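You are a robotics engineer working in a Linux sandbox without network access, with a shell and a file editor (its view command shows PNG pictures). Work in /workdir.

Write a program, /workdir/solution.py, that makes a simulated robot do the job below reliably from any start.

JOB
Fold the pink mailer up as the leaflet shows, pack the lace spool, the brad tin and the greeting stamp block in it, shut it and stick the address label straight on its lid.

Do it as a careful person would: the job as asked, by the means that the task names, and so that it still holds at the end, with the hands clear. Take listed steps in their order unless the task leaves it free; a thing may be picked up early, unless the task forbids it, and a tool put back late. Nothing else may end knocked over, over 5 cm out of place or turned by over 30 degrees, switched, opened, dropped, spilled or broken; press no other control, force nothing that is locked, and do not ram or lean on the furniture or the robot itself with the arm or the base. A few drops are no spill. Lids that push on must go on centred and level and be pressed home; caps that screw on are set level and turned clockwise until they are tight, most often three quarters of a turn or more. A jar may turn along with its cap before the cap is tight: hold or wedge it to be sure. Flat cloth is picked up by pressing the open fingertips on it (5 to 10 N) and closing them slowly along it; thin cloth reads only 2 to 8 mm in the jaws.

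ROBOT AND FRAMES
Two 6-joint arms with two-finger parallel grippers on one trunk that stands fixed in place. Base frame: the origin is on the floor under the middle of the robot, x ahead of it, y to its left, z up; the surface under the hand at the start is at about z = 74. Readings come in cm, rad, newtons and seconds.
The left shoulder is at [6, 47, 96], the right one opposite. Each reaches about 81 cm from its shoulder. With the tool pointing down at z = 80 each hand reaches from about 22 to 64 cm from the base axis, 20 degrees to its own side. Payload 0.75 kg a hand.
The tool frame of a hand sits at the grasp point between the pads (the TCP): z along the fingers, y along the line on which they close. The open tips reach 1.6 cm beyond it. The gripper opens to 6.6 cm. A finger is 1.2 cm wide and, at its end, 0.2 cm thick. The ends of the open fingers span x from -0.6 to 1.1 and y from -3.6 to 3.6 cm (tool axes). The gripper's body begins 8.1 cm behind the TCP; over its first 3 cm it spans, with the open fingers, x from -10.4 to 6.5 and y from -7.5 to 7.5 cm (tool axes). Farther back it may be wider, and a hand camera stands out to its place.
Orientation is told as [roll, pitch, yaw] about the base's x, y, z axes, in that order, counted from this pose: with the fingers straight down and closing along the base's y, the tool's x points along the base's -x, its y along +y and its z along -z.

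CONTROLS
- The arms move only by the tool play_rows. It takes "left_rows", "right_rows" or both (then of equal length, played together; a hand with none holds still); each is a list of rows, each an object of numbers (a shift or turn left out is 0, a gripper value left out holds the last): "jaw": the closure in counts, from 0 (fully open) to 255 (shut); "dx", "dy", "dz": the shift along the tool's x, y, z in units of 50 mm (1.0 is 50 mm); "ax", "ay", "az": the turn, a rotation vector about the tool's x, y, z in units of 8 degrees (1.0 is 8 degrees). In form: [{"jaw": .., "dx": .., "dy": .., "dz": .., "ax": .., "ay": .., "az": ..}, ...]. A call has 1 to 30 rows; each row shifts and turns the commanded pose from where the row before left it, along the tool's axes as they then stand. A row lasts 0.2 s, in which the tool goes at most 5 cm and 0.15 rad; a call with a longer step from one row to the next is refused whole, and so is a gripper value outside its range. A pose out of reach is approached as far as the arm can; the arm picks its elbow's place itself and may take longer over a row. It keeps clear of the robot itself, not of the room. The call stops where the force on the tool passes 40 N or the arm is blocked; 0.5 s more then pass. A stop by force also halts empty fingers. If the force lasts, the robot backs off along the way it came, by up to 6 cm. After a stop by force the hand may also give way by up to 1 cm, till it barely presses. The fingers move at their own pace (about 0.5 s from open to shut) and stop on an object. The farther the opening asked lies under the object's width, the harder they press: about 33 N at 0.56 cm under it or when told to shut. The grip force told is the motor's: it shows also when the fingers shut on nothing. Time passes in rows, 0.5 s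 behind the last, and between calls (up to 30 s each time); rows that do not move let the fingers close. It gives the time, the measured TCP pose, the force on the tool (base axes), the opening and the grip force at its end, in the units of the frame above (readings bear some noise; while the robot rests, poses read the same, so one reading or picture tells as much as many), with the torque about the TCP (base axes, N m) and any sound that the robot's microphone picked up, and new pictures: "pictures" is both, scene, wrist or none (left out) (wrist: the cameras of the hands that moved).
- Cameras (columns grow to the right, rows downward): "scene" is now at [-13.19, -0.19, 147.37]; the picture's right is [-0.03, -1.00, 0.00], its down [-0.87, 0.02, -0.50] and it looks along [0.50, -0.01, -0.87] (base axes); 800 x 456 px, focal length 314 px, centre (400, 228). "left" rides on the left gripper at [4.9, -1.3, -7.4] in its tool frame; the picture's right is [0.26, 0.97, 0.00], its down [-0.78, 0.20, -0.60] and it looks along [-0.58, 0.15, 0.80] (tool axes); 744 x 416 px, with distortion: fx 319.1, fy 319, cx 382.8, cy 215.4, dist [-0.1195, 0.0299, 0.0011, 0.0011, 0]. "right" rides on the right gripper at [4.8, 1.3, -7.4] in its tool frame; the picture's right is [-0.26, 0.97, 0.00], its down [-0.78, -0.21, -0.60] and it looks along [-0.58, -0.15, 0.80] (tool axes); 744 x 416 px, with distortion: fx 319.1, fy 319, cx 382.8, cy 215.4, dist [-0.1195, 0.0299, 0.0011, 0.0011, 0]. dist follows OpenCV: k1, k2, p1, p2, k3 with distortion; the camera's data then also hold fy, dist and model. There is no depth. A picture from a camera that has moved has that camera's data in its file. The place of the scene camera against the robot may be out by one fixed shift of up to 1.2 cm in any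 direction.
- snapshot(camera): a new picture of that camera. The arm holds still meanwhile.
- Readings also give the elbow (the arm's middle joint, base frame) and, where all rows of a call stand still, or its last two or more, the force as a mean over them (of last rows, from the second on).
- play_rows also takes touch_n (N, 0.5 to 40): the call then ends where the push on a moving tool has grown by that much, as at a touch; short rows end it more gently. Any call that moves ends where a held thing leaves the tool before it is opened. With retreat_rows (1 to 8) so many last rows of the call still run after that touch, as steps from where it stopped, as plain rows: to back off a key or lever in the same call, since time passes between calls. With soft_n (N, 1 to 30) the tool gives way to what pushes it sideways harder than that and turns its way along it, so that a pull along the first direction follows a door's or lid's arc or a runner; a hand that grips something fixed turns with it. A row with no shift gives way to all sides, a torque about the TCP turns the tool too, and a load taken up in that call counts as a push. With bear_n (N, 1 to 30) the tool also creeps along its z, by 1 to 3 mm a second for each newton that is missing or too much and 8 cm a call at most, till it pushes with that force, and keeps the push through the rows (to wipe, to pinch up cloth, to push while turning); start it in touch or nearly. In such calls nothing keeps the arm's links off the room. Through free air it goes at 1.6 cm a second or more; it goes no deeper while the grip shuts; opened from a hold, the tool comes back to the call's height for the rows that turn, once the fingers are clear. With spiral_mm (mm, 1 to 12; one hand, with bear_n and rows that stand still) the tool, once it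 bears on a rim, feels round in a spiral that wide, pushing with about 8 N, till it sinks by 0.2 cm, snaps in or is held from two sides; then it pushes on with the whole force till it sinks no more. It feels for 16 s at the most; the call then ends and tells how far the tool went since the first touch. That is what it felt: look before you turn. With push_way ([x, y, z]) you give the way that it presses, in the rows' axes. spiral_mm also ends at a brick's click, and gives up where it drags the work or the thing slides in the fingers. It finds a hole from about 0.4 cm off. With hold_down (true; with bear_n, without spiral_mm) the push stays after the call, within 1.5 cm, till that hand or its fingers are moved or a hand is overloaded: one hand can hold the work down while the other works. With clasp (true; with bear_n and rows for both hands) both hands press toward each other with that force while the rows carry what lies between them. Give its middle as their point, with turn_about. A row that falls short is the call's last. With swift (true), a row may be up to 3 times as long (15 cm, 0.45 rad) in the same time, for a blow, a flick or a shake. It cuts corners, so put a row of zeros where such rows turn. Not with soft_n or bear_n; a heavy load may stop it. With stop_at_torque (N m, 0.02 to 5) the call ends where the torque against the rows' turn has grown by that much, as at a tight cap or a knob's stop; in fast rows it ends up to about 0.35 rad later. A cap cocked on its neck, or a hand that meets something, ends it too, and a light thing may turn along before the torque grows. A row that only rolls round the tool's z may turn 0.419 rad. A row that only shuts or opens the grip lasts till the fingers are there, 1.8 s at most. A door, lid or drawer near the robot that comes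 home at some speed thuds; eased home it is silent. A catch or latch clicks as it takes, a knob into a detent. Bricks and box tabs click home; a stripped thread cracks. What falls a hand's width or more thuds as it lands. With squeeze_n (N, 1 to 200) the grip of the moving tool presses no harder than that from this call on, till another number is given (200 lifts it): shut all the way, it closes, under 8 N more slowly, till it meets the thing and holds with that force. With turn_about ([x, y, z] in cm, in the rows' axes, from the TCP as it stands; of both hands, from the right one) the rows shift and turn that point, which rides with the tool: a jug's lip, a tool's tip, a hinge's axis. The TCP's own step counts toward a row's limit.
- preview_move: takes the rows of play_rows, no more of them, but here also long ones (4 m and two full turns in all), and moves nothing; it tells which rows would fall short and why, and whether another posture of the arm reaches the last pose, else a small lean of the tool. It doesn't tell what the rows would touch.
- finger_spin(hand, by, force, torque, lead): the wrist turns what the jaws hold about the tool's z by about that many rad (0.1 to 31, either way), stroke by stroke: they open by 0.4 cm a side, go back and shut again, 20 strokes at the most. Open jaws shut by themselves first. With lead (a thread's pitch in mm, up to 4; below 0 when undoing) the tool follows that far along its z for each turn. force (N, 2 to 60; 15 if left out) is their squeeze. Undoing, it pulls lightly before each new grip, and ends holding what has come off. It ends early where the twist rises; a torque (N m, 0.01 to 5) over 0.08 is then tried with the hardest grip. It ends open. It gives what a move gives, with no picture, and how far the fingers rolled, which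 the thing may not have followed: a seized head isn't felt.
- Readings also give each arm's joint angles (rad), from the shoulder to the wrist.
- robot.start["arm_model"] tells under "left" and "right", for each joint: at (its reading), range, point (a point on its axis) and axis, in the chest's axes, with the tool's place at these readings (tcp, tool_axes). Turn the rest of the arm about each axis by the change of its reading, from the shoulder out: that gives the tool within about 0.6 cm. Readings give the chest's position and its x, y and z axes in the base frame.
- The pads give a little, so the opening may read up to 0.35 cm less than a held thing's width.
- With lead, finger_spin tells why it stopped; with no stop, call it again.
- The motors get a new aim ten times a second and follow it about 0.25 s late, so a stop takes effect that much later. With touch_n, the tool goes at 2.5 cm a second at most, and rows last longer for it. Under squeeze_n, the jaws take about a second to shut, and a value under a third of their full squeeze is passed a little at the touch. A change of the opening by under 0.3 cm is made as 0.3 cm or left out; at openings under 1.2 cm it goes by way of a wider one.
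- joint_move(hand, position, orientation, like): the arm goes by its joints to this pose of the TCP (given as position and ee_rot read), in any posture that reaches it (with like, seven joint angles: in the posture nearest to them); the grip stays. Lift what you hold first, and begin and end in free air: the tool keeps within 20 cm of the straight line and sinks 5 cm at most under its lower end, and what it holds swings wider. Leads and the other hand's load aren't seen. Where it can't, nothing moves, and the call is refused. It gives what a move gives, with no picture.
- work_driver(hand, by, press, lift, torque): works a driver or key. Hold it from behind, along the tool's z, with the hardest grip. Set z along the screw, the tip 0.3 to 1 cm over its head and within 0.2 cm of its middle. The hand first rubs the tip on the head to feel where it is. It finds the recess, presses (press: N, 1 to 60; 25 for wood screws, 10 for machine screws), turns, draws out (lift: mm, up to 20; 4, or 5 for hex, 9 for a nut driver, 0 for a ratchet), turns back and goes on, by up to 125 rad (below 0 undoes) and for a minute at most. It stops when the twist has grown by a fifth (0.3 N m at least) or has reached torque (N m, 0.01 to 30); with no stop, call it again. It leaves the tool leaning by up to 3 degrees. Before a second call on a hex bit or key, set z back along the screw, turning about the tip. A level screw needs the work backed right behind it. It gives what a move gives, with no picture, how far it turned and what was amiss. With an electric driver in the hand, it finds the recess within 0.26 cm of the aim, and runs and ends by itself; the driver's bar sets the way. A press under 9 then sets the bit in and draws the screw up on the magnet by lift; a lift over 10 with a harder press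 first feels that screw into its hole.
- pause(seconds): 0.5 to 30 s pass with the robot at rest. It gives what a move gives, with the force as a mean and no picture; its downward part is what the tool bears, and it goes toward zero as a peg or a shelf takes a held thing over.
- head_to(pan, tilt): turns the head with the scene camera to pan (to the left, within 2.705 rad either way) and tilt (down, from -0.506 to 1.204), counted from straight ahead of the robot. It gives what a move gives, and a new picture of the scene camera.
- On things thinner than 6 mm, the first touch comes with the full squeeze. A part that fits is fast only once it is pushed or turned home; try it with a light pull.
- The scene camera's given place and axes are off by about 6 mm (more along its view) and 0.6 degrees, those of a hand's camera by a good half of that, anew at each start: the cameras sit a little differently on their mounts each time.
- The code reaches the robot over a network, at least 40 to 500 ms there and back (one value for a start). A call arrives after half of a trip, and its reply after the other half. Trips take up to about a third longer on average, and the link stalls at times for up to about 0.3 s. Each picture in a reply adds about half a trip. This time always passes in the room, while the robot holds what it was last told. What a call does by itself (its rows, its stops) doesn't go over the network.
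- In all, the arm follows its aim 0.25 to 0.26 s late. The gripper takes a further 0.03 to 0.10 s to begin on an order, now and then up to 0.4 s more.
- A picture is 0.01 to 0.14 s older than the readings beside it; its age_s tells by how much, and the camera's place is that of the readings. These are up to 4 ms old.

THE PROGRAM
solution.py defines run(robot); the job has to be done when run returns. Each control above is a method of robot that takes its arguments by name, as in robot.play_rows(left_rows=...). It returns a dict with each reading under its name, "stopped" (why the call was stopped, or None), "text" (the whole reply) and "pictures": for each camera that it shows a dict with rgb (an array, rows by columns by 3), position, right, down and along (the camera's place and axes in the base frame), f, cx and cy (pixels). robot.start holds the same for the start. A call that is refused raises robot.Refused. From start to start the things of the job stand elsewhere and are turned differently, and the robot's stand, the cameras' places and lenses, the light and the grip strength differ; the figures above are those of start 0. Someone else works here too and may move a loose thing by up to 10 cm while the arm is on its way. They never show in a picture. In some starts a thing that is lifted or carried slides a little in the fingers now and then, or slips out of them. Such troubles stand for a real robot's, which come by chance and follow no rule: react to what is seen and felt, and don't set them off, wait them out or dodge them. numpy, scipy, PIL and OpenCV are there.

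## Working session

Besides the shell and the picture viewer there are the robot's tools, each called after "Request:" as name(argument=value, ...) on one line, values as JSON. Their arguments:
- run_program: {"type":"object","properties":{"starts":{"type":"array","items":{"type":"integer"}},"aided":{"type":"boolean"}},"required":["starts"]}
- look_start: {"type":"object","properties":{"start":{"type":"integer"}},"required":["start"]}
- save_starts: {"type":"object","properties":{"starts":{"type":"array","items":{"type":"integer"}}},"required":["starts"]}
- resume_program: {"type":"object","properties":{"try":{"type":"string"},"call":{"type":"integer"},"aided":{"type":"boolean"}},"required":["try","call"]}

Start 0 reads:
time: 0.0
left_position: [33.37, 33.57, 108.3]
left_ee_rot: [0.007, 0.011, 0.0]
left_ft_force: [0.5, 1.3, 0.2]
left_moment: [-0.04, 0.04, -0.03]
left_gripper_width: 6.6
left_finger_force: 0.1
left_joint angles: [0.457, -0.169, 0.0, 1.684, -0.002, 1.641, 0.456]
left_elbow: [6.71, 46.61, 126.6]
right_position: [35.14, -2.17, 99.9]
right_ee_rot: [-0.014, 0.011, 0.005]
right_ft_force: [0.4, 0.2, -1.0]
right_moment: [0.0, 0.01, -0.03]
right_gripper_width: 6.6
right_finger_force: 0.1
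right_joint angles: [0.993, 0.723, 0.0, 0.67, 0.002, 1.766, 0.988]
right_elbow: [19.3, -26.59, 114.6]
chest position: [0.0, 0.01, 96.0]
chest axes: [[1.0, 0.0, 0.0], [0.0, 1.0, 0.0], [0.0, 0.0, 1.0]]
head pan, tilt: [-0.026, 1.052]
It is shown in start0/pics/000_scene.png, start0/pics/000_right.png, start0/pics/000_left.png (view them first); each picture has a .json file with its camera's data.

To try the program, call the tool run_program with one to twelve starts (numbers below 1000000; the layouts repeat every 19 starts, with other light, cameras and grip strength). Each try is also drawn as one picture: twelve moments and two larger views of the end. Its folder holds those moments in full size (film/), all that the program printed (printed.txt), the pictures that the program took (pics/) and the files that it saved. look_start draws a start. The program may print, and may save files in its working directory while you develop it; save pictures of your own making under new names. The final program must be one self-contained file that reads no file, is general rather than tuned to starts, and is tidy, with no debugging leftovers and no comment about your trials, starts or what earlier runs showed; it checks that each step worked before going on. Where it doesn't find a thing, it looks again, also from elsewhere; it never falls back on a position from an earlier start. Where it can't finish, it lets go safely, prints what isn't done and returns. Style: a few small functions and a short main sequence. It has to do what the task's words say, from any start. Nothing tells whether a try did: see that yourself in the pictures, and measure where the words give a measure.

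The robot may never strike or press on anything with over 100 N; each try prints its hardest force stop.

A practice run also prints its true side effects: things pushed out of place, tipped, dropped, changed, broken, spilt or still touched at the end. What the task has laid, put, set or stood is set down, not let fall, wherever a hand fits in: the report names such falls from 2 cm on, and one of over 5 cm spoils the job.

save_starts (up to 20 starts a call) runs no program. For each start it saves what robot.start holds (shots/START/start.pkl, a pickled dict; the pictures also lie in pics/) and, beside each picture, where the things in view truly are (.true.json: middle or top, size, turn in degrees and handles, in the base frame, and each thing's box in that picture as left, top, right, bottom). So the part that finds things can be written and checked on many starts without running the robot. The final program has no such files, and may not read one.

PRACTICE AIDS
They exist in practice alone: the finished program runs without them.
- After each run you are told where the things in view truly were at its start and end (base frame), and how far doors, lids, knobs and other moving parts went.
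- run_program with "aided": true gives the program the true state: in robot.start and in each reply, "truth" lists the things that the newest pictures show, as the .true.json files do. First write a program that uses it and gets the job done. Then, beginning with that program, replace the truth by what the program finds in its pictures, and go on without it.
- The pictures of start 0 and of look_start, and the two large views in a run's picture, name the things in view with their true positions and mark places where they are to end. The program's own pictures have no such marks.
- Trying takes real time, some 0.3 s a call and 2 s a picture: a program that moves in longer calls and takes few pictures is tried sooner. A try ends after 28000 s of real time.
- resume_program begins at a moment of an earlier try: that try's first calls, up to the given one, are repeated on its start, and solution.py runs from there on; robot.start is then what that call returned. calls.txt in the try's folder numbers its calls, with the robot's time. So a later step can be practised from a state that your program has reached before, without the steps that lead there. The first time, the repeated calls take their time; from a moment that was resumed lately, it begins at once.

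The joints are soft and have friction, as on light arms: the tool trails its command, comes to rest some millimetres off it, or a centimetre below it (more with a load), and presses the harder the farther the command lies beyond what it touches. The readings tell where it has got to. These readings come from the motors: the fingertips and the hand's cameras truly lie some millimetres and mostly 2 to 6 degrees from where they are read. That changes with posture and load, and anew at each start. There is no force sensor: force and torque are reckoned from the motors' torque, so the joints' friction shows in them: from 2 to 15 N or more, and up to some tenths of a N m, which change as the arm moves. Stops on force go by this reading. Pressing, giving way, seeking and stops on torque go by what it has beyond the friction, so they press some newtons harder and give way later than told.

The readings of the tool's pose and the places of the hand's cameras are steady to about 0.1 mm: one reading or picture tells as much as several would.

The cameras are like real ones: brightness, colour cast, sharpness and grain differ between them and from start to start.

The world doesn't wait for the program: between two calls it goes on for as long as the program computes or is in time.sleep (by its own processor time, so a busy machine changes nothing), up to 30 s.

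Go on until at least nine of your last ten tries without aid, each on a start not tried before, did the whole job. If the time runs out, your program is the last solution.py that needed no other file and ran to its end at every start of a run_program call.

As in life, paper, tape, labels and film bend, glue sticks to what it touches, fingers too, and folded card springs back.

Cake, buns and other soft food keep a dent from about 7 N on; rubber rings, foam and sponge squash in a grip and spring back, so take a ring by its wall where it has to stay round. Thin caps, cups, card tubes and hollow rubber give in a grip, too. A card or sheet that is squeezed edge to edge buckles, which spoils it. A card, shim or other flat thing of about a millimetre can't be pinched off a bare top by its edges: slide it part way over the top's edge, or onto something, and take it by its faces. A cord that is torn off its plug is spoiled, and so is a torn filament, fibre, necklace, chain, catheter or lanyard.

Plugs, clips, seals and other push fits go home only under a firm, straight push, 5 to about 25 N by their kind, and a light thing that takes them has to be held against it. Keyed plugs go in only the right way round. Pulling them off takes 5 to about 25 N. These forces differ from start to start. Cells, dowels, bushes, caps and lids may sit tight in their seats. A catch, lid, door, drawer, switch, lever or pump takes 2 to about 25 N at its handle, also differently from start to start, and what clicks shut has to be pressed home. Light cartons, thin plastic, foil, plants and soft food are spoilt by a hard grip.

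```bash
cd /workdir; ls -laR . | head -50; cat start0/pics/*.json; nproc; free -g; python3 -V; pip list 2>/dev/null
```

```text
.:
total 16
drwxr-xr-x  4 agent agent 4096 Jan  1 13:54 .
drwxr-xr-x 22 root  root  4096 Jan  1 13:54 ..
drwxr-xr-x  2 agent agent 4096 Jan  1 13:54 pics
drwxr-xr-x  3 agent agent 4096 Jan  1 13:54 start0

./pics:
total 8
drwxr-xr-x 2 agent agent 4096 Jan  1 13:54 .
drwxr-xr-x 4 agent agent 4096 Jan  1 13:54 ..

./start0:
total 12
drwxr-xr-x 3 agent agent 4096 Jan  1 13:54 .
drwxr-xr-x 4 agent agent 4096 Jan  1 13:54 ..
drwxr-xr-x 2 agent agent 4096 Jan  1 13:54 pics

./start0/pics:
total 1436
drwxr-xr-x 2 agent agent   4096 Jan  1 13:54 .
drwxr-xr-x 3 agent agent   4096 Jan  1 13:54 ..
-rw-r--r-- 1 agent agent    274 Jan  1  1970 000_left.json
-rw-r--r-- 1 agent agent 463226 Jan  1  1970 000_left.png
-rw-r--r-- 1 agent agent    275 Jan  1  1970 000_right.json
-rw-r--r-- 1 agent agent 400034 Jan  1  1970 000_right.png
-rw-r--r-- 1 agent agent    198 Jan  1  1970 000_scene.json
-rw-r--r-- 1 agent agent 580650 Jan  1  1970 000_scene.png
{"position": [28.68, 32.11, 115.72], "right": [-0.2556, 0.9667, 0.0087], "down": [0.7814, 0.2013, 0.5906], "along": [0.5692, 0.1578, -0.8069], "f": 319.1, "cx": 382.8, "cy": 215.4, "fy": 319.0, "dist": [-0.1195, 0.0299, 0.0011, 0.0011, 0], "model": "radial", "age_s": 0.042}{"position": [30.38, -0.73, 107.28], "right": [0.2513, 0.9677, -0.0179], "down": [0.783, -0.1923, 0.5916], "along": [0.5691, -0.1627, -0.8061], "f": 319.1, "cx": 382.8, "cy": 215.4, "fy": 319.0, "dist": [-0.1195, 0.0299, 0.0011, 0.0011, 0], "model": "radial", "age_s": 0.042}{"position": [-13.19, -0.19, 147.37], "right": [-0.0261, -0.9997, 0.0], "down": [-0.8683, 0.0227, -0.4956], "along": [0.4954, -0.0129, -0.8686], "f": 313.5, "cx": 400.0, "cy":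 228.0, "age_s": 0.024}2
               total        used        free      shared  buff/cache   available
Mem:               3           0           3           0           0           3
Swap:              0           0           0
Python 3.13.15
```

View /workdir/start0/pics/000_scene.png

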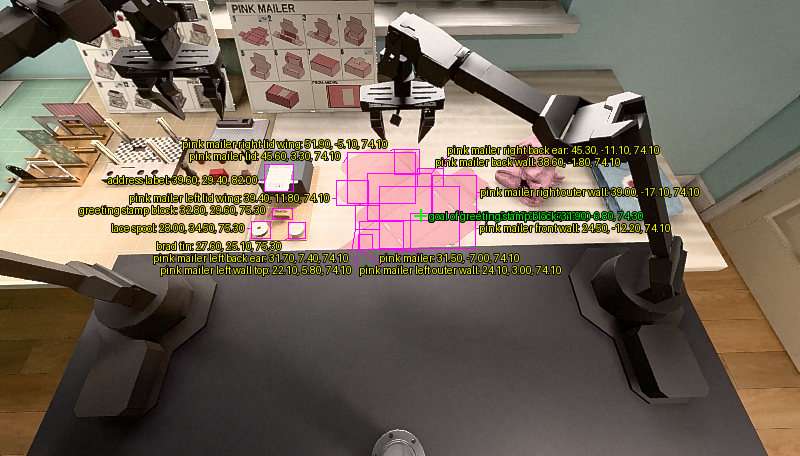

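View /workdir/start0/pics/000_right.png

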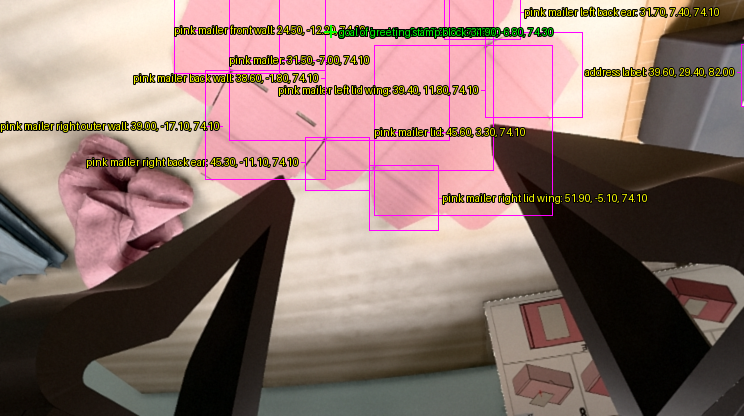

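View /workdir/start0/pics/000_left.png

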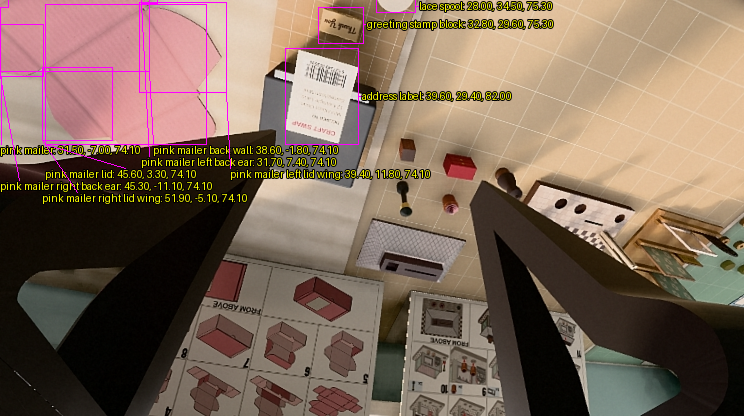

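Request:
save_starts(starts=[0,1,2,3,4,5,6,7,8,9,10,11,12,13,14,15,16,17,18])

```text
shots/0: start.pkl, pics/000_scene.true.json, pics/000_right.true.json, pics/000_left.true.json
shots/1: start.pkl, pics/000_scene.true.json, pics/000_right.true.json, pics/000_left.true.json
shots/2: start.pkl, pics/000_scene.true.json, pics/000_right.true.json, pics/000_left.true.json
shots/3: start.pkl, pics/000_scene.true.json, pics/000_right.true.json, pics/000_left.true.json
shots/4: start.pkl, pics/000_scene.true.json, pics/000_right.true.json, pics/000_left.true.json
shots/5: start.pkl, pics/000_scene.true.json, pics/000_right.true.json, pics/000_left.true.json
shots/6: start.pkl, pics/000_scene.true.json, pics/000_right.true.json, pics/000_left.true.json
shots/7: start.pkl, pics/000_scene.true.json, pics/000_right.true.json, pics/000_left.true.json
shots/8: start.pkl, pics/000_scene.true.json, pics/000_right.true.json, pics/000_left.true.json
shots/9: start.pkl, pics/000_scene.true.json, pics/000_right.true.json, pics/000_left.true.json
shots/10: start.pkl, pics/000_scene.true.json, pics/000_right.true.json, pics/000_left.true.json
shots/11: start.pkl, pics/000_scene.true.json, pics/000_right.true.json, pics/000_left.true.json
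shots/12: start.pkl, pics/000_scene.true.json, pics/000_right.true.json, pics/000_left.true.json
shots/13: start.pkl, pics/000_scene.true.json, pics/000_right.true.json, pics/000_left.true.json
shots/14: start.pkl, pics/000_scene.true.json, pics/000_right.true.json, pics/000_left.true.json
shots/15: start.pkl, pics/000_scene.true.json, pics/000_right.true.json, pics/000_left.true.json
shots/16: start.pkl, pics/000_scene.true.json, pics/000_right.true.json, pics/000_left.true.json
shots/17: start.pkl, pics/000_scene.true.json, pics/000_right.true.json, pics/000_left.true.json
shots/18: start.pkl, pics/000_scene.true.json, pics/000_right.true.json, pics/000_left.true.json
```

```bash
cd /workdir; ls -R shots/0; python3 -c "
import json
for c in ['scene','right','left']:
    d=json.load(open(f'shots/0/pics/000_{c}.true.json'))
    print(c)
    for t in (d if isinstance(d,list) else [d]): print(t)
"
python3 -c "
import pickle
d=pickle.load(open('shots/0/start.pkl','rb'))
for k,v in d.items():
    if k=='pictures':
        for c,p in v.items(): print(c,{a:(b if a!='rgb' else b.shape) for a,b in p.items()})
    else: print(k,':',v)
"
```

```text
shots/0:
pics
start.pkl

shots/0/pics:
000_left.json
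000_left.png
000_left.true.json
000_right.json
000_right.png
000_right.true.json
000_scene.json
000_scene.png
000_scene.true.json
scene
{'time_s': 0.0, 'things': [{'name': 'pink mailer', 'centre': [31.5, -7.0, 74.1], 'size': [18.6, 11.3, 0.3], 'yaw': -54.0, 'tilt': 0, 'foot_top_z': [74.0, 74.3], 'box': [379, 186, 459, 248]}, {'name': 'lace spool', 'centre': [28.0, 34.5, 75.3], 'size': [4.2, 4.2, 1.7], 'yaw': 88.0, 'tilt': 0, 'foot_top_z': [74.5, 76.2], 'box': [251, 221, 270, 238]}, {'name': 'pink mailer inside', 'top': [31.9, -6.8, 74.3], 'size': [14.2, 8.6], 'yaw': -54.0}, {'name': 'brad tin', 'centre': [27.6, 25.1, 75.3], 'size': [4.0, 4.0, 1.7], 'yaw': -92.0, 'tilt': 0, 'foot_top_z': [74.5, 76.2], 'box': [288, 222, 305, 238]}, {'name': 'greeting stamp block', 'centre': [32.8, 29.6, 75.3], 'size': [4.4, 2.4, 1.7], 'yaw': -92.0, 'tilt': 0, 'foot_top_z': [74.5, 76.2], 'box': [272, 208, 292, 219]}, {'name': 'address label', 'centre': [39.6, 29.4, 82.0], 'size': [6.0, 8.5, 0.0], 'yaw': -92.0, 'tilt': 0, 'foot_top_z': [81.9, 82.1], 'box': [264, 164, 293, 191]}, {'name': 'pink mailer back wall', 'centre': [38.6, -1.8, 74.1], 'moves': 'turns', 'axis': [0.59, -0.8, 0.0], 'pivot': [36.1, -3.7, 74.1], 'now': -0.0, 'shut_open': [90.0, 0.0], 'box': [367, 173, 431, 220]}, {'name': 'pink mailer left back ear', 'centre': [31.7, 7.4, 74.1], 'handles': [[30.2, 8.7, 74.1]], 'moves': 'turns', 'axis': [0.8, 0.59, 0.0], 'pivot': [33.4, 5.5, 74.1], 'now': 0.0, 'shut_open': [90.0, 0.0], 'box': [355, 205, 379, 229]}, {'name': 'pink mailer lid', 'centre': [45.6, 3.3, 74.1], 'moves': 'turns', 'axis': [0.59, -0.8, 0.0], 'pivot': [41.2, 0.1, 74.1], 'now': -0.0, 'shut_open': [90.0, 0.0], 'box': [347, 152, 415, 203]}, {'name': 'pink mailer left outer wall', 'centre': [24.1, 3.0, 74.1], 'moves': 'turns',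 'axis': [0.8, 0.59, 0.0], 'pivot': [26.0, 0.5, 74.1], 'now': -0.0, 'shut_open': [90.0, 0.0], 'box': [359, 221, 403, 249]}, {'name': 'pink mailer right back ear', 'centre': [45.3, -11.1, 74.1], 'handles': [[46.2, -12.9, 74.1]], 'moves': 'turns', 'axis': [-0.8, -0.59, 0.0], 'pivot': [44.0, -9.0, 74.1], 'now': 0.0, 'shut_open': [90.0, 0.0], 'box': [417, 168, 443, 186]}, {'name': 'pink mailer front wall', 'centre': [24.5, -12.2, 74.1], 'moves': 'turns', 'axis': [-0.59, 0.8, 0.0], 'pivot': [27.0, -10.4, 74.1], 'now': 0.0, 'shut_open': [90.0, 0.0], 'box': [410, 213, 475, 248]}, {'name': 'pink mailer left lid wing', 'centre': [39.4, 11.8, 74.1], 'handles': [[38.9, 14.3, 74.1]], 'moves': 'turns', 'axis': [0.8, 0.59, 0.0], 'pivot': [40.6, 9.8, 74.1], 'now': 0.0, 'shut_open': [90.0, 0.0], 'box': [336, 180, 368, 205]}, {'name': 'pink mailer right outer wall', 'centre': [39.0, -17.1, 74.1], 'moves': 'turns', 'axis': [-0.8, -0.59, 0.0], 'pivot': [37.1, -14.5, 74.1], 'now': -0.0, 'shut_open': [90.0, 0.0], 'box': [432, 175, 476, 213]}, {'name': 'pink mailer left wall top', 'centre': [22.1, 5.8, 74.1], 'moves': 'turns', 'axis': [0.8, 0.59, 0.0], 'pivot': [22.3, 5.5, 74.1], 'now': 0.0, 'shut_open': [90.0, 0.0], 'box': [358, 234, 372, 249]}, {'name': 'pink mailer right lid wing', 'centre': [51.9, -5.1, 74.1], 'handles': [[54.1, -6.3, 74.1]], 'moves': 'turns', 'axis': [-0.8, -0.59, 0.0], 'pivot': [50.3, -3.4, 74.1], 'now': 0.0, 'shut_open': [90.0, 0.0], 'box': [394, 149, 419, 174]}]}
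right
{'time_s': 0.0, 'things': [{'name': 'pink mailer', 'centre': [31.5, -7.0, 74.1], 'size': [18.6, 11.3, 0.3], 'yaw': -54.0, 'tilt': 0, 'foot_top_z': [74.0, 74.3], 'box': [229, -15, 449, 140]}, {'name': 'lace spool', 'centre': [28.0, 34.5, 75.3], 'size': [4.2, 4.2, 1.7], 'yaw': 88.0, 'tilt': 0, 'foot_top_z': [74.5, 76.2]}, {'name': 'pink mailer inside', 'top': [31.9, -6.8, 74.3], 'size': [14.2, 8.6], 'yaw': -54.0}, {'name': 'brad tin', 'centre': [27.6, 25.1, 75.3], 'size': [4.0, 4.0, 1.7], 'yaw': -92.0, 'tilt': 0, 'foot_top_z': [74.5, 76.2]}, {'name': 'greeting stamp block', 'centre': [32.8, 29.6, 75.3], 'size': [4.4, 2.4, 1.7], 'yaw': -92.0, 'tilt': 0, 'foot_top_z': [74.5, 76.2]}, {'name': 'address label', 'centre': [39.6, 29.4, 82.0], 'size': [6.0, 8.5, 0.0], 'yaw': -92.0, 'tilt': 0, 'foot_top_z': [81.9, 82.1], 'box': [741, 44, 774, 106]}, {'name': 'pink mailer back wall', 'centre': [38.6, -1.8, 74.1], 'moves': 'turns', 'axis': [0.59, -0.8, 0.0], 'pivot': [36.1, -3.7, 74.1], 'now': -0.0, 'shut_open': [90.0, 0.0], 'box': [325, -10, 493, 170]}, {'name': 'pink mailer left back ear', 'centre': [31.7, 7.4, 74.1], 'handles': [[30.2, 8.7, 74.1]], 'moves': 'turns', 'axis': [0.8, 0.59, 0.0], 'pivot': [33.4, 5.5, 74.1], 'now': 0.0, 'shut_open': [90.0, 0.0], 'box': [444, -15, 520, 39]}, {'name': 'pink mailer lid', 'centre': [45.6, 3.3, 74.1], 'moves': 'turns', 'axis': [0.59, -0.8, 0.0], 'pivot': [41.2, 0.1, 74.1], 'now': -0.0, 'shut_open': [90.0, 0.0], 'box': [374, 45, 552, 215]}, {'name': 'pink mailer left outer wall', 'centre': [24.1, 3.0, 74.1], 'moves': 'turns', 'axis': [0.8, 0.59, 0.0], 'pivot': [26.0, 0.5, 74.1], 'now': -0.0, 'shut_open': [90.0, 0.0]}, {'name': 'pink mailer right back ear', 'centre': [45.3, -11.1, 74.1], 'handles': [[46.2, -12.9, 74.1]], 'moves': 'turns',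 'axis': [-0.8, -0.59, 0.0], 'pivot': [44.0, -9.0, 74.1], 'now': 0.0, 'shut_open': [90.0, 0.0], 'box': [305, 137, 369, 190]}, {'name': 'pink mailer front wall', 'centre': [24.5, -12.2, 74.1], 'moves': 'turns', 'axis': [-0.59, 0.8, 0.0], 'pivot': [27.0, -10.4, 74.1], 'now': 0.0, 'shut_open': [90.0, 0.0], 'box': [174, -13, 279, 73]}, {'name': 'pink mailer left lid wing', 'centre': [39.4, 11.8, 74.1], 'handles': [[38.9, 14.3, 74.1]], 'moves': 'turns', 'axis': [0.8, 0.59, 0.0], 'pivot': [40.6, 9.8, 74.1], 'now': 0.0, 'shut_open': [90.0, 0.0], 'box': [485, 32, 582, 117]}, {'name': 'pink mailer right outer wall', 'centre': [39.0, -17.1, 74.1], 'moves': 'turns', 'axis': [-0.8, -0.59, 0.0], 'pivot': [37.1, -14.5, 74.1], 'now': -0.0, 'shut_open': [90.0, 0.0], 'box': [205, 70, 325, 179]}, {'name': 'pink mailer left wall top', 'centre': [22.1, 5.8, 74.1], 'moves': 'turns', 'axis': [0.8, 0.59, 0.0], 'pivot': [22.3, 5.5, 74.1], 'now': 0.0, 'shut_open': [90.0, 0.0]}, {'name': 'pink mailer right lid wing', 'centre': [51.9, -5.1, 74.1], 'handles': [[54.1, -6.3, 74.1]], 'moves': 'turns', 'axis': [-0.8, -0.59, 0.0], 'pivot': [50.3, -3.4, 74.1], 'now': 0.0, 'shut_open': [90.0, 0.0], 'box': [369, 165, 438, 230]}]}
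left
{'time_s': 0.0, 'things': [{'name': 'pink mailer', 'centre': [31.5, -7.0, 74.1], 'size': [18.6, 11.3, 0.3], 'yaw': -54.0, 'tilt': 0, 'foot_top_z': [74.0, 74.3], 'box': [-6, -2, 8, 7]}, {'name': 'lace spool', 'centre': [28.0, 34.5, 75.3], 'size': [4.2, 4.2, 1.7], 'yaw': 88.0, 'tilt': 0, 'foot_top_z': [74.5, 76.2], 'box': [376, -16, 415, 12]}, {'name': 'pink mailer inside', 'top': [31.9, -6.8, 74.3], 'size': [14.2, 8.6], 'yaw': -54.0}, {'name': 'brad tin', 'centre': [27.6, 25.1, 75.3], 'size': [4.0, 4.0, 1.7], 'yaw': -92.0, 'tilt': 0, 'foot_top_z': [74.5, 76.2]}, {'name': 'greeting stamp block', 'centre': [32.8, 29.6, 75.3], 'size': [4.4, 2.4, 1.7], 'yaw': -92.0, 'tilt': 0, 'foot_top_z': [74.5, 76.2], 'box': [318, 7, 363, 43]}, {'name': 'address label', 'centre': [39.6, 29.4, 82.0], 'size': [6.0, 8.5, 0.0], 'yaw': -92.0, 'tilt': 0, 'foot_top_z': [81.9, 82.1], 'box': [285, 48, 358, 144]}, {'name': 'pink mailer back wall', 'centre': [38.6, -1.8, 74.1], 'moves': 'turns', 'axis': [0.59, -0.8, 0.0], 'pivot': [36.1, -3.7, 74.1], 'now': -0.0, 'shut_open': [90.0, 0.0], 'box': [-6, -5, 149, 71]}, {'name': 'pink mailer left back ear', 'centre': [31.7, 7.4, 74.1], 'handles': [[30.2, 8.7, 74.1]], 'moves': 'turns', 'axis': [0.8, 0.59, 0.0], 'pivot': [33.4, 5.5, 74.1], 'now': 0.0, 'shut_open': [90.0, 0.0], 'box': [141, -5, 157, 3]}, {'name': 'pink mailer lid', 'centre': [45.6, 3.3, 74.1], 'moves': 'turns', 'axis': [0.59, -0.8, 0.0], 'pivot': [41.2, 0.1, 74.1], 'now': -0.0, 'shut_open': [90.0, 0.0], 'box': [45, 4, 206, 144]}, {'name': 'pink mailer left outer wall', 'centre': [24.1, 3.0, 74.1], 'moves': 'turns', 'axis': [0.8, 0.59, 0.0], 'pivot': [26.0, 0.5, 74.1], 'now': -0.0, 'shut_open': [90.0, 0.0]}, {'name': 'pink mailer right back ear', 'centre': [45.3, -11.1, 74.1], 'handles':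 [[46.2, -12.9, 74.1]], 'moves': 'turns', 'axis': [-0.8, -0.59, 0.0], 'pivot': [44.0, -9.0, 74.1], 'now': 0.0, 'shut_open': [90.0, 0.0], 'box': [-5, 24, 43, 76]}, {'name': 'pink mailer front wall', 'centre': [24.5, -12.2, 74.1], 'moves': 'turns', 'axis': [-0.59, 0.8, 0.0], 'pivot': [27.0, -10.4, 74.1], 'now': 0.0, 'shut_open': [90.0, 0.0]}, {'name': 'pink mailer left lid wing', 'centre': [39.4, 11.8, 74.1], 'handles': [[38.9, 14.3, 74.1]], 'moves': 'turns', 'axis': [0.8, 0.59, 0.0], 'pivot': [40.6, 9.8, 74.1], 'now': 0.0, 'shut_open': [90.0, 0.0], 'box': [139, 2, 226, 92]}, {'name': 'pink mailer right outer wall', 'centre': [39.0, -17.1, 74.1], 'moves': 'turns', 'axis': [-0.8, -0.59, 0.0], 'pivot': [37.1, -14.5, 74.1], 'now': -0.0, 'shut_open': [90.0, 0.0]}, {'name': 'pink mailer left wall top', 'centre': [22.1, 5.8, 74.1], 'moves': 'turns', 'axis': [0.8, 0.59, 0.0], 'pivot': [22.3, 5.5, 74.1], 'now': 0.0, 'shut_open': [90.0, 0.0]}, {'name': 'pink mailer right lid wing', 'centre': [51.9, -5.1, 74.1], 'handles': [[54.1, -6.3, 74.1]], 'moves': 'turns', 'axis': [-0.8, -0.59, 0.0], 'pivot': [50.3, -3.4, 74.1], 'now': 0.0, 'shut_open': [90.0, 0.0], 'box': [42, 67, 112, 140]}]}
stopped : None
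text : time: 0.0
left_position: [33.37, 33.57, 108.3]
left_ee_rot: [0.007, 0.011, 0.0]
left_ft_force: [0.5, 1.3, 0.2]
left_moment: [-0.04, 0.04, -0.03]
left_gripper_width: 6.6
left_finger_force: 0.1
left_joint angles: [0.457, -0.169, 0.0, 1.684, -0.002, 1.641, 0.456]
left_elbow: [6.71, 46.61, 126.6]
right_position: [35.14, -2.17, 99.9]
right_ee_rot: [-0.014, 0.011, 0.005]
right_ft_force: [0.4, 0.2, -1.0]
right_moment: [0.0, 0.01, -0.03]
right_gripper_width: 6.6
right_finger_force: 0.1
right_joint angles: [0.993, 0.723, 0.0, 0.67, 0.002, 1.766, 0.988]
right_elbow: [19.3, -26.59, 114.6]
chest position: [0.0, 0.01, 96.0]
chest axes: [[1.0, 0.0, 0.0], [0.0, 1.0, 0.0], [0.0, 0.0, 1.0]]
head pan, tilt: [-0.026, 1.052]
time : 0.0
left_position : [33.37, 33.57, 108.3]
left_ee_rot : [0.007, 0.011, 0.0]
left_ft_force : [0.5, 1.3, 0.2]
left_moment : [-0.04, 0.04, -0.03]
left_gripper_width : 6.6
left_finger_force : 0.1
left_joint angles : [0.457, -0.169, 0.0, 1.684, -0.002, 1.641, 0.456]
left_elbow : [6.71, 46.61, 126.6]
right_position : [35.14, -2.17, 99.9]
right_ee_rot : [-0.014, 0.011, 0.005]
right_ft_force : [0.4, 0.2, -1.0]
right_moment : [0.0, 0.01, -0.03]
right_gripper_width : 6.6
right_finger_force : 0.1
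right_joint angles : [0.993, 0.723, 0.0, 0.67, 0.002, 1.766, 0.988]
right_elbow : [19.3, -26.59, 114.6]
chest position : [0.0, 0.01, 96.0]
chest axes : [[1.0, 0.0, 0.0], [0.0, 1.0, 0.0], [0.0, 0.0, 1.0]]
head pan, tilt : [-0.026, 1.052]
scene {'position': array([-13.19,  -0.19, 147.37]), 'right': array([-0.0261, -0.9997,  0.    ]), 'down': array([-0.8683,  0.0227, -0.4956]), 'along': array([ 0.4954, -0.0129, -0.8686]), 'f': 313.5, 'cx': 400.0, 'cy': 228.0, 'age_s': 0.024, 'rgb': (456, 800, 3)}
right {'position': array([ 30.38,  -0.73, 107.28]), 'right': array([ 0.2513,  0.9677, -0.0179]), 'down': array([ 0.783 , -0.1923,  0.5916]), 'along': array([ 0.5691, -0.1627, -0.8061]), 'f': 319.1, 'cx': 382.8, 'cy': 215.4, 'fy': 319.0, 'dist': array([-0.1195,  0.0299,  0.0011,  0.0011,  0.    ]), 'model': 'radial', 'age_s': 0.042, 'rgb': (416, 744, 3)}
left {'position': array([ 28.68,  32.11, 115.72]), 'right': array([-0.2556,  0.9667,  0.0087]), 'down': array([0.7814, 0.2013, 0.5906]), 'along': array([ 0.5692,  0.1578, -0.8069]), 'f': 319.1, 'cx': 382.8, 'cy': 215.4, 'fy': 319.0, 'dist': array([-0.1195,  0.0299,  0.0011,  0.0011,  0.    ]), 'model': 'radial', 'age_s': 0.042, 'rgb': (416, 744, 3)}
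arm_model : {'left': {'at': [0.45745, -0.17, 0.0, 1.68407, -0.00192, 1.64026, 0.45623], 'range': [[-3.05433, 3.05433], [-1.81514, 1.22173], [0.0, 0.0], [0.03491, 3.10669], [-3.05433, 3.05433], [-1.8326, 2.19911], [-3.05433, 3.05433]], 'point': [[6.0, 47.0, -4.8], [6.0, 47.0, 0.0], [6.0, 47.0, 0.0], [6.71, 46.65, 30.57], [24.63, 37.83, 31.71], [33.59, 33.42, 32.28], [33.47, 33.5, 21.8]], 'axis': [[0.0, 0.0, -1.0], [0.4417, 0.8972, 0.0], [0.0, 0.0, 0.0], [0.4417, 0.8972, 0.0], [-0.8957, 0.441, -0.0567], [0.4416, 0.8972, 0.0019], [0.0106, -0.0074, 0.9999]], 'slides': [False, False, False, False, False, False, False], 'tcp': [33.38, 33.57, 12.3], 'tool_axes': [[-1.0, 0.0004, 0.0098], [0.0004, 1.0, 0.0074], [-0.0098, 0.0074, -0.9999]]}, 'right': {'at': [0.99344, 0.72292, 0.0, 0.67038, 0.00157, 1.76697, 0.98821], 'range': [[-3.05433, 3.05433], [-1.81514, 1.22173], [0.0, 0.0], [0.03491, 3.10669], [-3.05433, 3.05433], [-1.8326, 2.19911], [-3.05433, 3.05433]], 'point': [[6.0, -47.0, -4.81], [6.0, -47.0, 0.0], [6.0, -47.0, 0.0], [19.27, -26.63, 18.56], [30.01, -10.13, 22.09], [35.38, -1.89, 23.86], [35.26, -2.04, 13.39]], 'axis': [[0.0, 0.0, 1.0], [-0.8379, 0.5458, 0.0], [0.0, 0.0, 0.0], [-0.8379, 0.5458, 0.0], [0.5372, 0.8248, 0.1767], [-0.8381, 0.5455, 0.0016], [-0.0114, -0.0147, -0.9998]], 'slides': [False, False, False, False, False, False, False], 'tcp': [35.16, -2.18, 3.89], 'tool_axes': [[-0.9999, -0.0046, 0.0107], [-0.0048, 0.9999, -0.0146], [-0.0107, -0.0147, -0.9998]]}}
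```

```bash
cd /workdir; mkdir -p v; python3 -c "
import pickle,numpy as np
from PIL import Image
ims=[]
for s in range(19):
    d=pickle.load(open(f'shots/{s}/start.pkl','rb'))
    ims.append(d['pictures']['scene']['rgb'])
for k in range(0,19,4):
    g=ims[k:k+4]
    while len(g)<4: g.append(np.zeros_like(g[0]))
    Image.fromarray(np.vstack([np.hstack(g[:2]),np.hstack(g[2:])])).save(f'v/sc{k}.png')
im=Image.fromarray(ims[0]).crop((220,0,500,260)).resize((1400,1300),Image.LANCZOS); im.save('v/a.png')
"
python3 -c "
import json
for s in range(19):
    d=json.load(open(f'shots/{s}/pics/000_scene.true.json'))
    print(s)
    for t in d['things']:
        if 'size' in t: print('   ',t['name'],t.get('centre',t.get('top')),t['size'],t['yaw'])
"
```

```text
0
    pink mailer [31.5, -7.0, 74.1] [18.6, 11.3, 0.3] -54.0
    lace spool [28.0, 34.5, 75.3] [4.2, 4.2, 1.7] 88.0
    pink mailer inside [31.9, -6.8, 74.3] [14.2, 8.6] -54.0
    brad tin [27.6, 25.1, 75.3] [4.0, 4.0, 1.7] -92.0
    greeting stamp block [32.8, 29.6, 75.3] [4.4, 2.4, 1.7] -92.0
    address label [39.6, 29.4, 82.0] [6.0, 8.5, 0.0] -92.0
1
    pink mailer [33.2, -6.1, 74.1] [18.6, 11.3, 0.3] -127.0
    lace spool [30.2, 33.8, 75.3] [4.2, 4.2, 1.7] 86.0
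    pink mailer inside [33.5, -6.4, 74.3] [14.2, 8.6] -127.0
    brad tin [29.5, 24.4, 75.3] [4.0, 4.0, 1.7] -94.0
    greeting stamp block [34.8, 28.7, 75.3] [4.4, 2.4, 1.7] -94.0
    address label [41.7, 28.2, 82.0] [6.0, 8.5, 0.0] -94.0
2
    pink mailer [28.0, -4.6, 74.1] [18.6, 11.3, 0.3] -65.0
    lace spool [35.7, 33.5, 75.3] [4.2, 4.2, 1.7] 82.0
    pink mailer inside [28.3, -4.4, 74.3] [14.2, 8.6] -65.0
    brad tin [34.3, 24.2, 75.3] [4.0, 4.0, 1.7] -98.0
    greeting stamp block [40.0, 28.2, 75.3] [4.4, 2.4, 1.7] -98.0
    address label [46.7, 27.2, 82.0] [6.0, 8.5, 0.0] -98.0
    brick chimney [45.5, 41.5, 75.7] [1.8, 1.8, 3.4] -82.0
3
    pink mailer [31.2, -2.5, 74.1] [18.6, 11.3, 0.3] -92.0
    lace spool [29.0, 38.9, 75.3] [4.2, 4.2, 1.7] 93.0
    pink mailer inside [31.6, -2.5, 74.3] [14.2, 8.6] -92.0
    brad tin [29.5, 29.5, 75.3] [4.0, 4.0, 1.7] -87.0
    greeting stamp block [34.2, 34.5, 75.3] [4.4, 2.4, 1.7] -87.0
    address label [41.0, 34.8, 82.0] [6.0, 8.5, 0.0] -87.0
4
    pink mailer [31.7, -9.6, 74.1] [18.6, 11.3, 0.3] -78.0
    lace spool [23.6, 29.9, 75.3] [4.2, 4.2, 1.7] 92.0
    pink mailer inside [32.1, -9.5, 74.3] [14.2, 8.6] -78.0
    brad tin [23.9, 20.5, 75.3] [4.0, 4.0, 1.7] -88.0
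    greeting stamp block [28.7, 25.4, 75.3] [4.4, 2.4, 1.7] -88.0
    address label [35.6, 25.6, 82.0] [6.0, 8.5, 0.0] -88.0
    label feeder [39.6, 25.8, 78.2] [12.0, 11.8, 7.5] -88.0
    brick chimney [40.5, 36.5, 75.7] [1.8, 1.8, 3.4] -82.0
    little street lamp [47.0, 38.0, 77.8] [1.8, 1.8, 7.6] 90.0
    brown project board [33.5, 25.6, 74.2] [15.0, 25.0, 0.5] -88.0
    little shop counter [41.0, 44.5, 75.7] [3.8, 2.0, 3.4] -85.0
    little rose pot [47.5, 45.8, 75.6] [2.3, 2.3, 3.2] 90.0
5
    pink mailer [28.7, -3.7, 74.1] [18.6, 11.3, 0.3] -118.0
    lace spool [31.9, 34.3, 75.3] [4.2, 4.2, 1.7] 80.0
    pink mailer inside [29.1, -3.9, 74.3] [14.2, 8.6] -118.0
    brad tin [30.2, 25.0, 75.3] [4.0, 4.0, 1.7] -100.0
    greeting stamp block [36.0, 28.8, 75.3] [4.4, 2.4, 1.7] -100.0
    address label [42.7, 27.6, 82.0] [6.0, 8.5, 0.0] -100.0
    brick chimney [45.5, 41.5, 75.7] [1.8, 1.8, 3.4] -82.0
    label feeder [46.7, 26.9, 78.2] [12.0, 11.8, 7.5] -100.0
6
    pink mailer [27.6, -1.4, 74.1] [18.6, 11.3, 0.3] -75.0
    lace spool [26.2, 35.4, 75.3] [4.2, 4.2, 1.7] 85.0
    pink mailer inside [28.0, -1.3, 74.3] [14.2, 8.6] -75.0
    brad tin [25.5, 26.0, 75.3] [4.0, 4.0, 1.7] -95.0
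    greeting stamp block [30.8, 30.3, 75.3] [4.4, 2.4, 1.7] -95.0
    address label [37.6, 29.8, 82.0] [6.0, 8.5, 0.0] -95.0
7
    pink mailer [27.9, -1.7, 74.1] [18.6, 11.3, 0.3] -64.0
    lace spool [29.5, 39.1, 75.3] [4.2, 4.2, 1.7] 83.0
    pink mailer inside [28.2, -1.5, 74.3] [14.2, 8.6] -64.0
    brad tin [28.4, 29.8, 75.3] [4.0, 4.0, 1.7] -97.0
    greeting stamp block [33.9, 33.8, 75.3] [4.4, 2.4, 1.7] -97.0
    address label [40.7, 33.0, 82.0] [6.0, 8.5, 0.0] -97.0
    label feeder [44.7, 32.6, 78.2] [12.0, 11.8, 7.5] -97.0
8
    pink mailer [26.3, -1.1, 74.1] [18.6, 11.3, 0.3] -110.0
    lace spool [30.7, 39.5, 75.3] [4.2, 4.2, 1.7] 84.0
    pink mailer inside [26.7, -1.3, 74.3] [14.2, 8.6] -110.0
    brad tin [29.7, 30.1, 75.3] [4.0, 4.0, 1.7] -96.0
    greeting stamp block [35.2, 34.2, 75.3] [4.4, 2.4, 1.7] -96.0
    address label [42.0, 33.5, 82.0] [6.0, 8.5, 0.0] -96.0
9
    pink mailer [30.3, -11.5, 74.1] [18.6, 11.3, 0.3] -107.0
    lace spool [37.8, 30.4, 75.3] [4.2, 4.2, 1.7] 90.0
    pink mailer inside [30.7, -11.6, 74.3] [14.2, 8.6] -107.0
    brad tin [37.8, 21.0, 75.3] [4.0, 4.0, 1.7] -90.0
    greeting stamp block [42.8, 25.8, 75.3] [4.4, 2.4, 1.7] -90.0
    address label [49.6, 25.8, 82.0] [6.0, 8.5, 0.0] -90.0
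10
    pink mailer [29.2, 0.9, 74.1] [18.6, 11.3, 0.3] -130.0
    lace spool [34.9, 35.1, 75.3] [4.2, 4.2, 1.7] 87.0
    pink mailer inside [29.6, 0.7, 74.3] [14.2, 8.6] -130.0
    brad tin [34.4, 25.8, 75.3] [4.0, 4.0, 1.7] -93.0
    greeting stamp block [39.7, 30.2, 75.3] [4.4, 2.4, 1.7] -93.0
    address label [46.5, 29.9, 82.0] [6.0, 8.5, 0.0] -93.0
11
    pink mailer [29.9, -6.8, 74.1] [18.6, 11.3, 0.3] -101.0
    lace spool [39.3, 35.7, 75.3] [4.2, 4.2, 1.7] 87.0
    pink mailer inside [30.3, -6.9, 74.3] [14.2, 8.6] -101.0
    brad tin [38.8, 26.3, 75.3] [4.0, 4.0, 1.7] -93.0
    greeting stamp block [44.0, 30.7, 75.3] [4.4, 2.4, 1.7] -93.0
    address label [50.9, 30.4, 82.0] [6.0, 8.5, 0.0] -93.0
12
    pink mailer [25.0, -5.9, 74.1] [18.6, 11.3, 0.3] -91.0
    lace spool [35.8, 34.5, 75.3] [4.2, 4.2, 1.7] 83.0
    pink mailer inside [25.4, -5.9, 74.3] [14.2, 8.6] -91.0
    brad tin [34.6, 25.1, 75.3] [4.0, 4.0, 1.7] -97.0
    greeting stamp block [40.2, 29.2, 75.3] [4.4, 2.4, 1.7] -97.0
    address label [47.0, 28.3, 82.0] [6.0, 8.5, 0.0] -97.0
    brick chimney [45.5, 41.5, 75.7] [1.8, 1.8, 3.4] -82.0
    little street lamp [52.0, 43.0, 77.8] [1.8, 1.8, 7.6] 90.0
    label feeder [51.0, 27.8, 78.2] [12.0, 11.8, 7.5] -97.0
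13
    pink mailer [22.6, 3.3, 74.1] [18.6, 11.3, 0.3] -79.0
    lace spool [37.0, 33.9, 75.3] [4.2, 4.2, 1.7] 91.0
    pink mailer inside [23.0, 3.4, 74.3] [14.2, 8.6] -79.0
    brad tin [37.1, 24.5, 75.3] [4.0, 4.0, 1.7] -89.0
    greeting stamp block [42.1, 29.3, 75.3] [4.4, 2.4, 1.7] -89.0
    address label [48.9, 29.4, 82.0] [6.0, 8.5, 0.0] -89.0
14
    pink mailer [30.9, -3.5, 74.1] [18.6, 11.3, 0.3] -83.0
    lace spool [32.7, 34.3, 75.3] [4.2, 4.2, 1.7] 88.0
    pink mailer inside [31.3, -3.4, 74.3] [14.2, 8.6] -83.0
    brad tin [32.3, 24.9, 75.3] [4.0, 4.0, 1.7] -92.0
    greeting stamp block [37.5, 29.4, 75.3] [4.4, 2.4, 1.7] -92.0
    address label [44.4, 29.2, 82.0] [6.0, 8.5, 0.0] -92.0
15
    pink mailer [31.2, -8.0, 74.1] [18.6, 11.3, 0.3] -115.0
    lace spool [33.8, 35.7, 75.3] [4.2, 4.2, 1.7] 79.0
    pink mailer inside [31.6, -8.2, 74.3] [14.2, 8.6] -115.0
    brad tin [32.0, 26.5, 75.3] [4.0, 4.0, 1.7] -101.0
    greeting stamp block [37.8, 30.1, 75.3] [4.4, 2.4, 1.7] -101.0
    address label [44.5, 28.7, 82.0] [6.0, 8.5, 0.0] -101.0
    label feeder [48.5, 27.9, 78.2] [12.0, 11.8, 7.5] -101.0
    brick chimney [45.5, 41.5, 75.7] [1.8, 1.8, 3.4] -82.0
16
    pink mailer [30.7, -4.6, 74.1] [18.6, 11.3, 0.3] -79.0
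    lace spool [33.7, 34.8, 75.3] [4.2, 4.2, 1.7] 92.0
    pink mailer inside [31.1, -4.5, 74.3] [14.2, 8.6] -79.0
    brad tin [33.9, 25.4, 75.3] [4.0, 4.0, 1.7] -88.0
    greeting stamp block [38.8, 30.2, 75.3] [4.4, 2.4, 1.7] -88.0
    address label [45.7, 30.4, 82.0] [6.0, 8.5, 0.0] -88.0
    brick chimney [45.5, 41.5, 75.7] [1.8, 1.8, 3.4] -82.0
    little shop counter [46.0, 49.5, 75.7] [3.8, 2.0, 3.4] -85.0
    little dress form [46.0, 57.0, 77.5] [2.6, 2.6, 7.0] 90.0
17
    pink mailer [32.9, -7.7, 74.1] [18.6, 11.3, 0.3] -63.0
    lace spool [29.4, 35.8, 75.3] [4.2, 4.2, 1.7] 84.0
    pink mailer inside [33.2, -7.5, 74.3] [14.2, 8.6] -63.0
    brad tin [28.3, 26.4, 75.3] [4.0, 4.0, 1.7] -96.0
    greeting stamp block [33.8, 30.6, 75.3] [4.4, 2.4, 1.7] -96.0
    address label [40.6, 29.8, 82.0] [6.0, 8.5, 0.0] -96.0
    label feeder [44.7, 29.3, 78.2] [12.0, 11.8, 7.5] -96.0
18
    pink mailer [26.2, -3.9, 74.1] [18.6, 11.3, 0.3] -86.0
    lace spool [50.2, 24.0, 75.3] [4.2, 4.2, 1.7] -96.0
    pink mailer inside [26.6, -3.9, 74.3] [14.2, 8.6] -86.0
    brad tin [51.1, 33.3, 75.3] [4.0, 4.0, 1.7] 84.0
    greeting stamp block [45.7, 29.2, 75.3] [4.4, 2.4, 1.7] 84.0
    address label [38.8, 29.8, 82.0] [6.0, 8.5, 0.0] 84.0
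    label feeder [34.8, 30.2, 78.2] [12.0, 11.8, 7.5] 84.0
```

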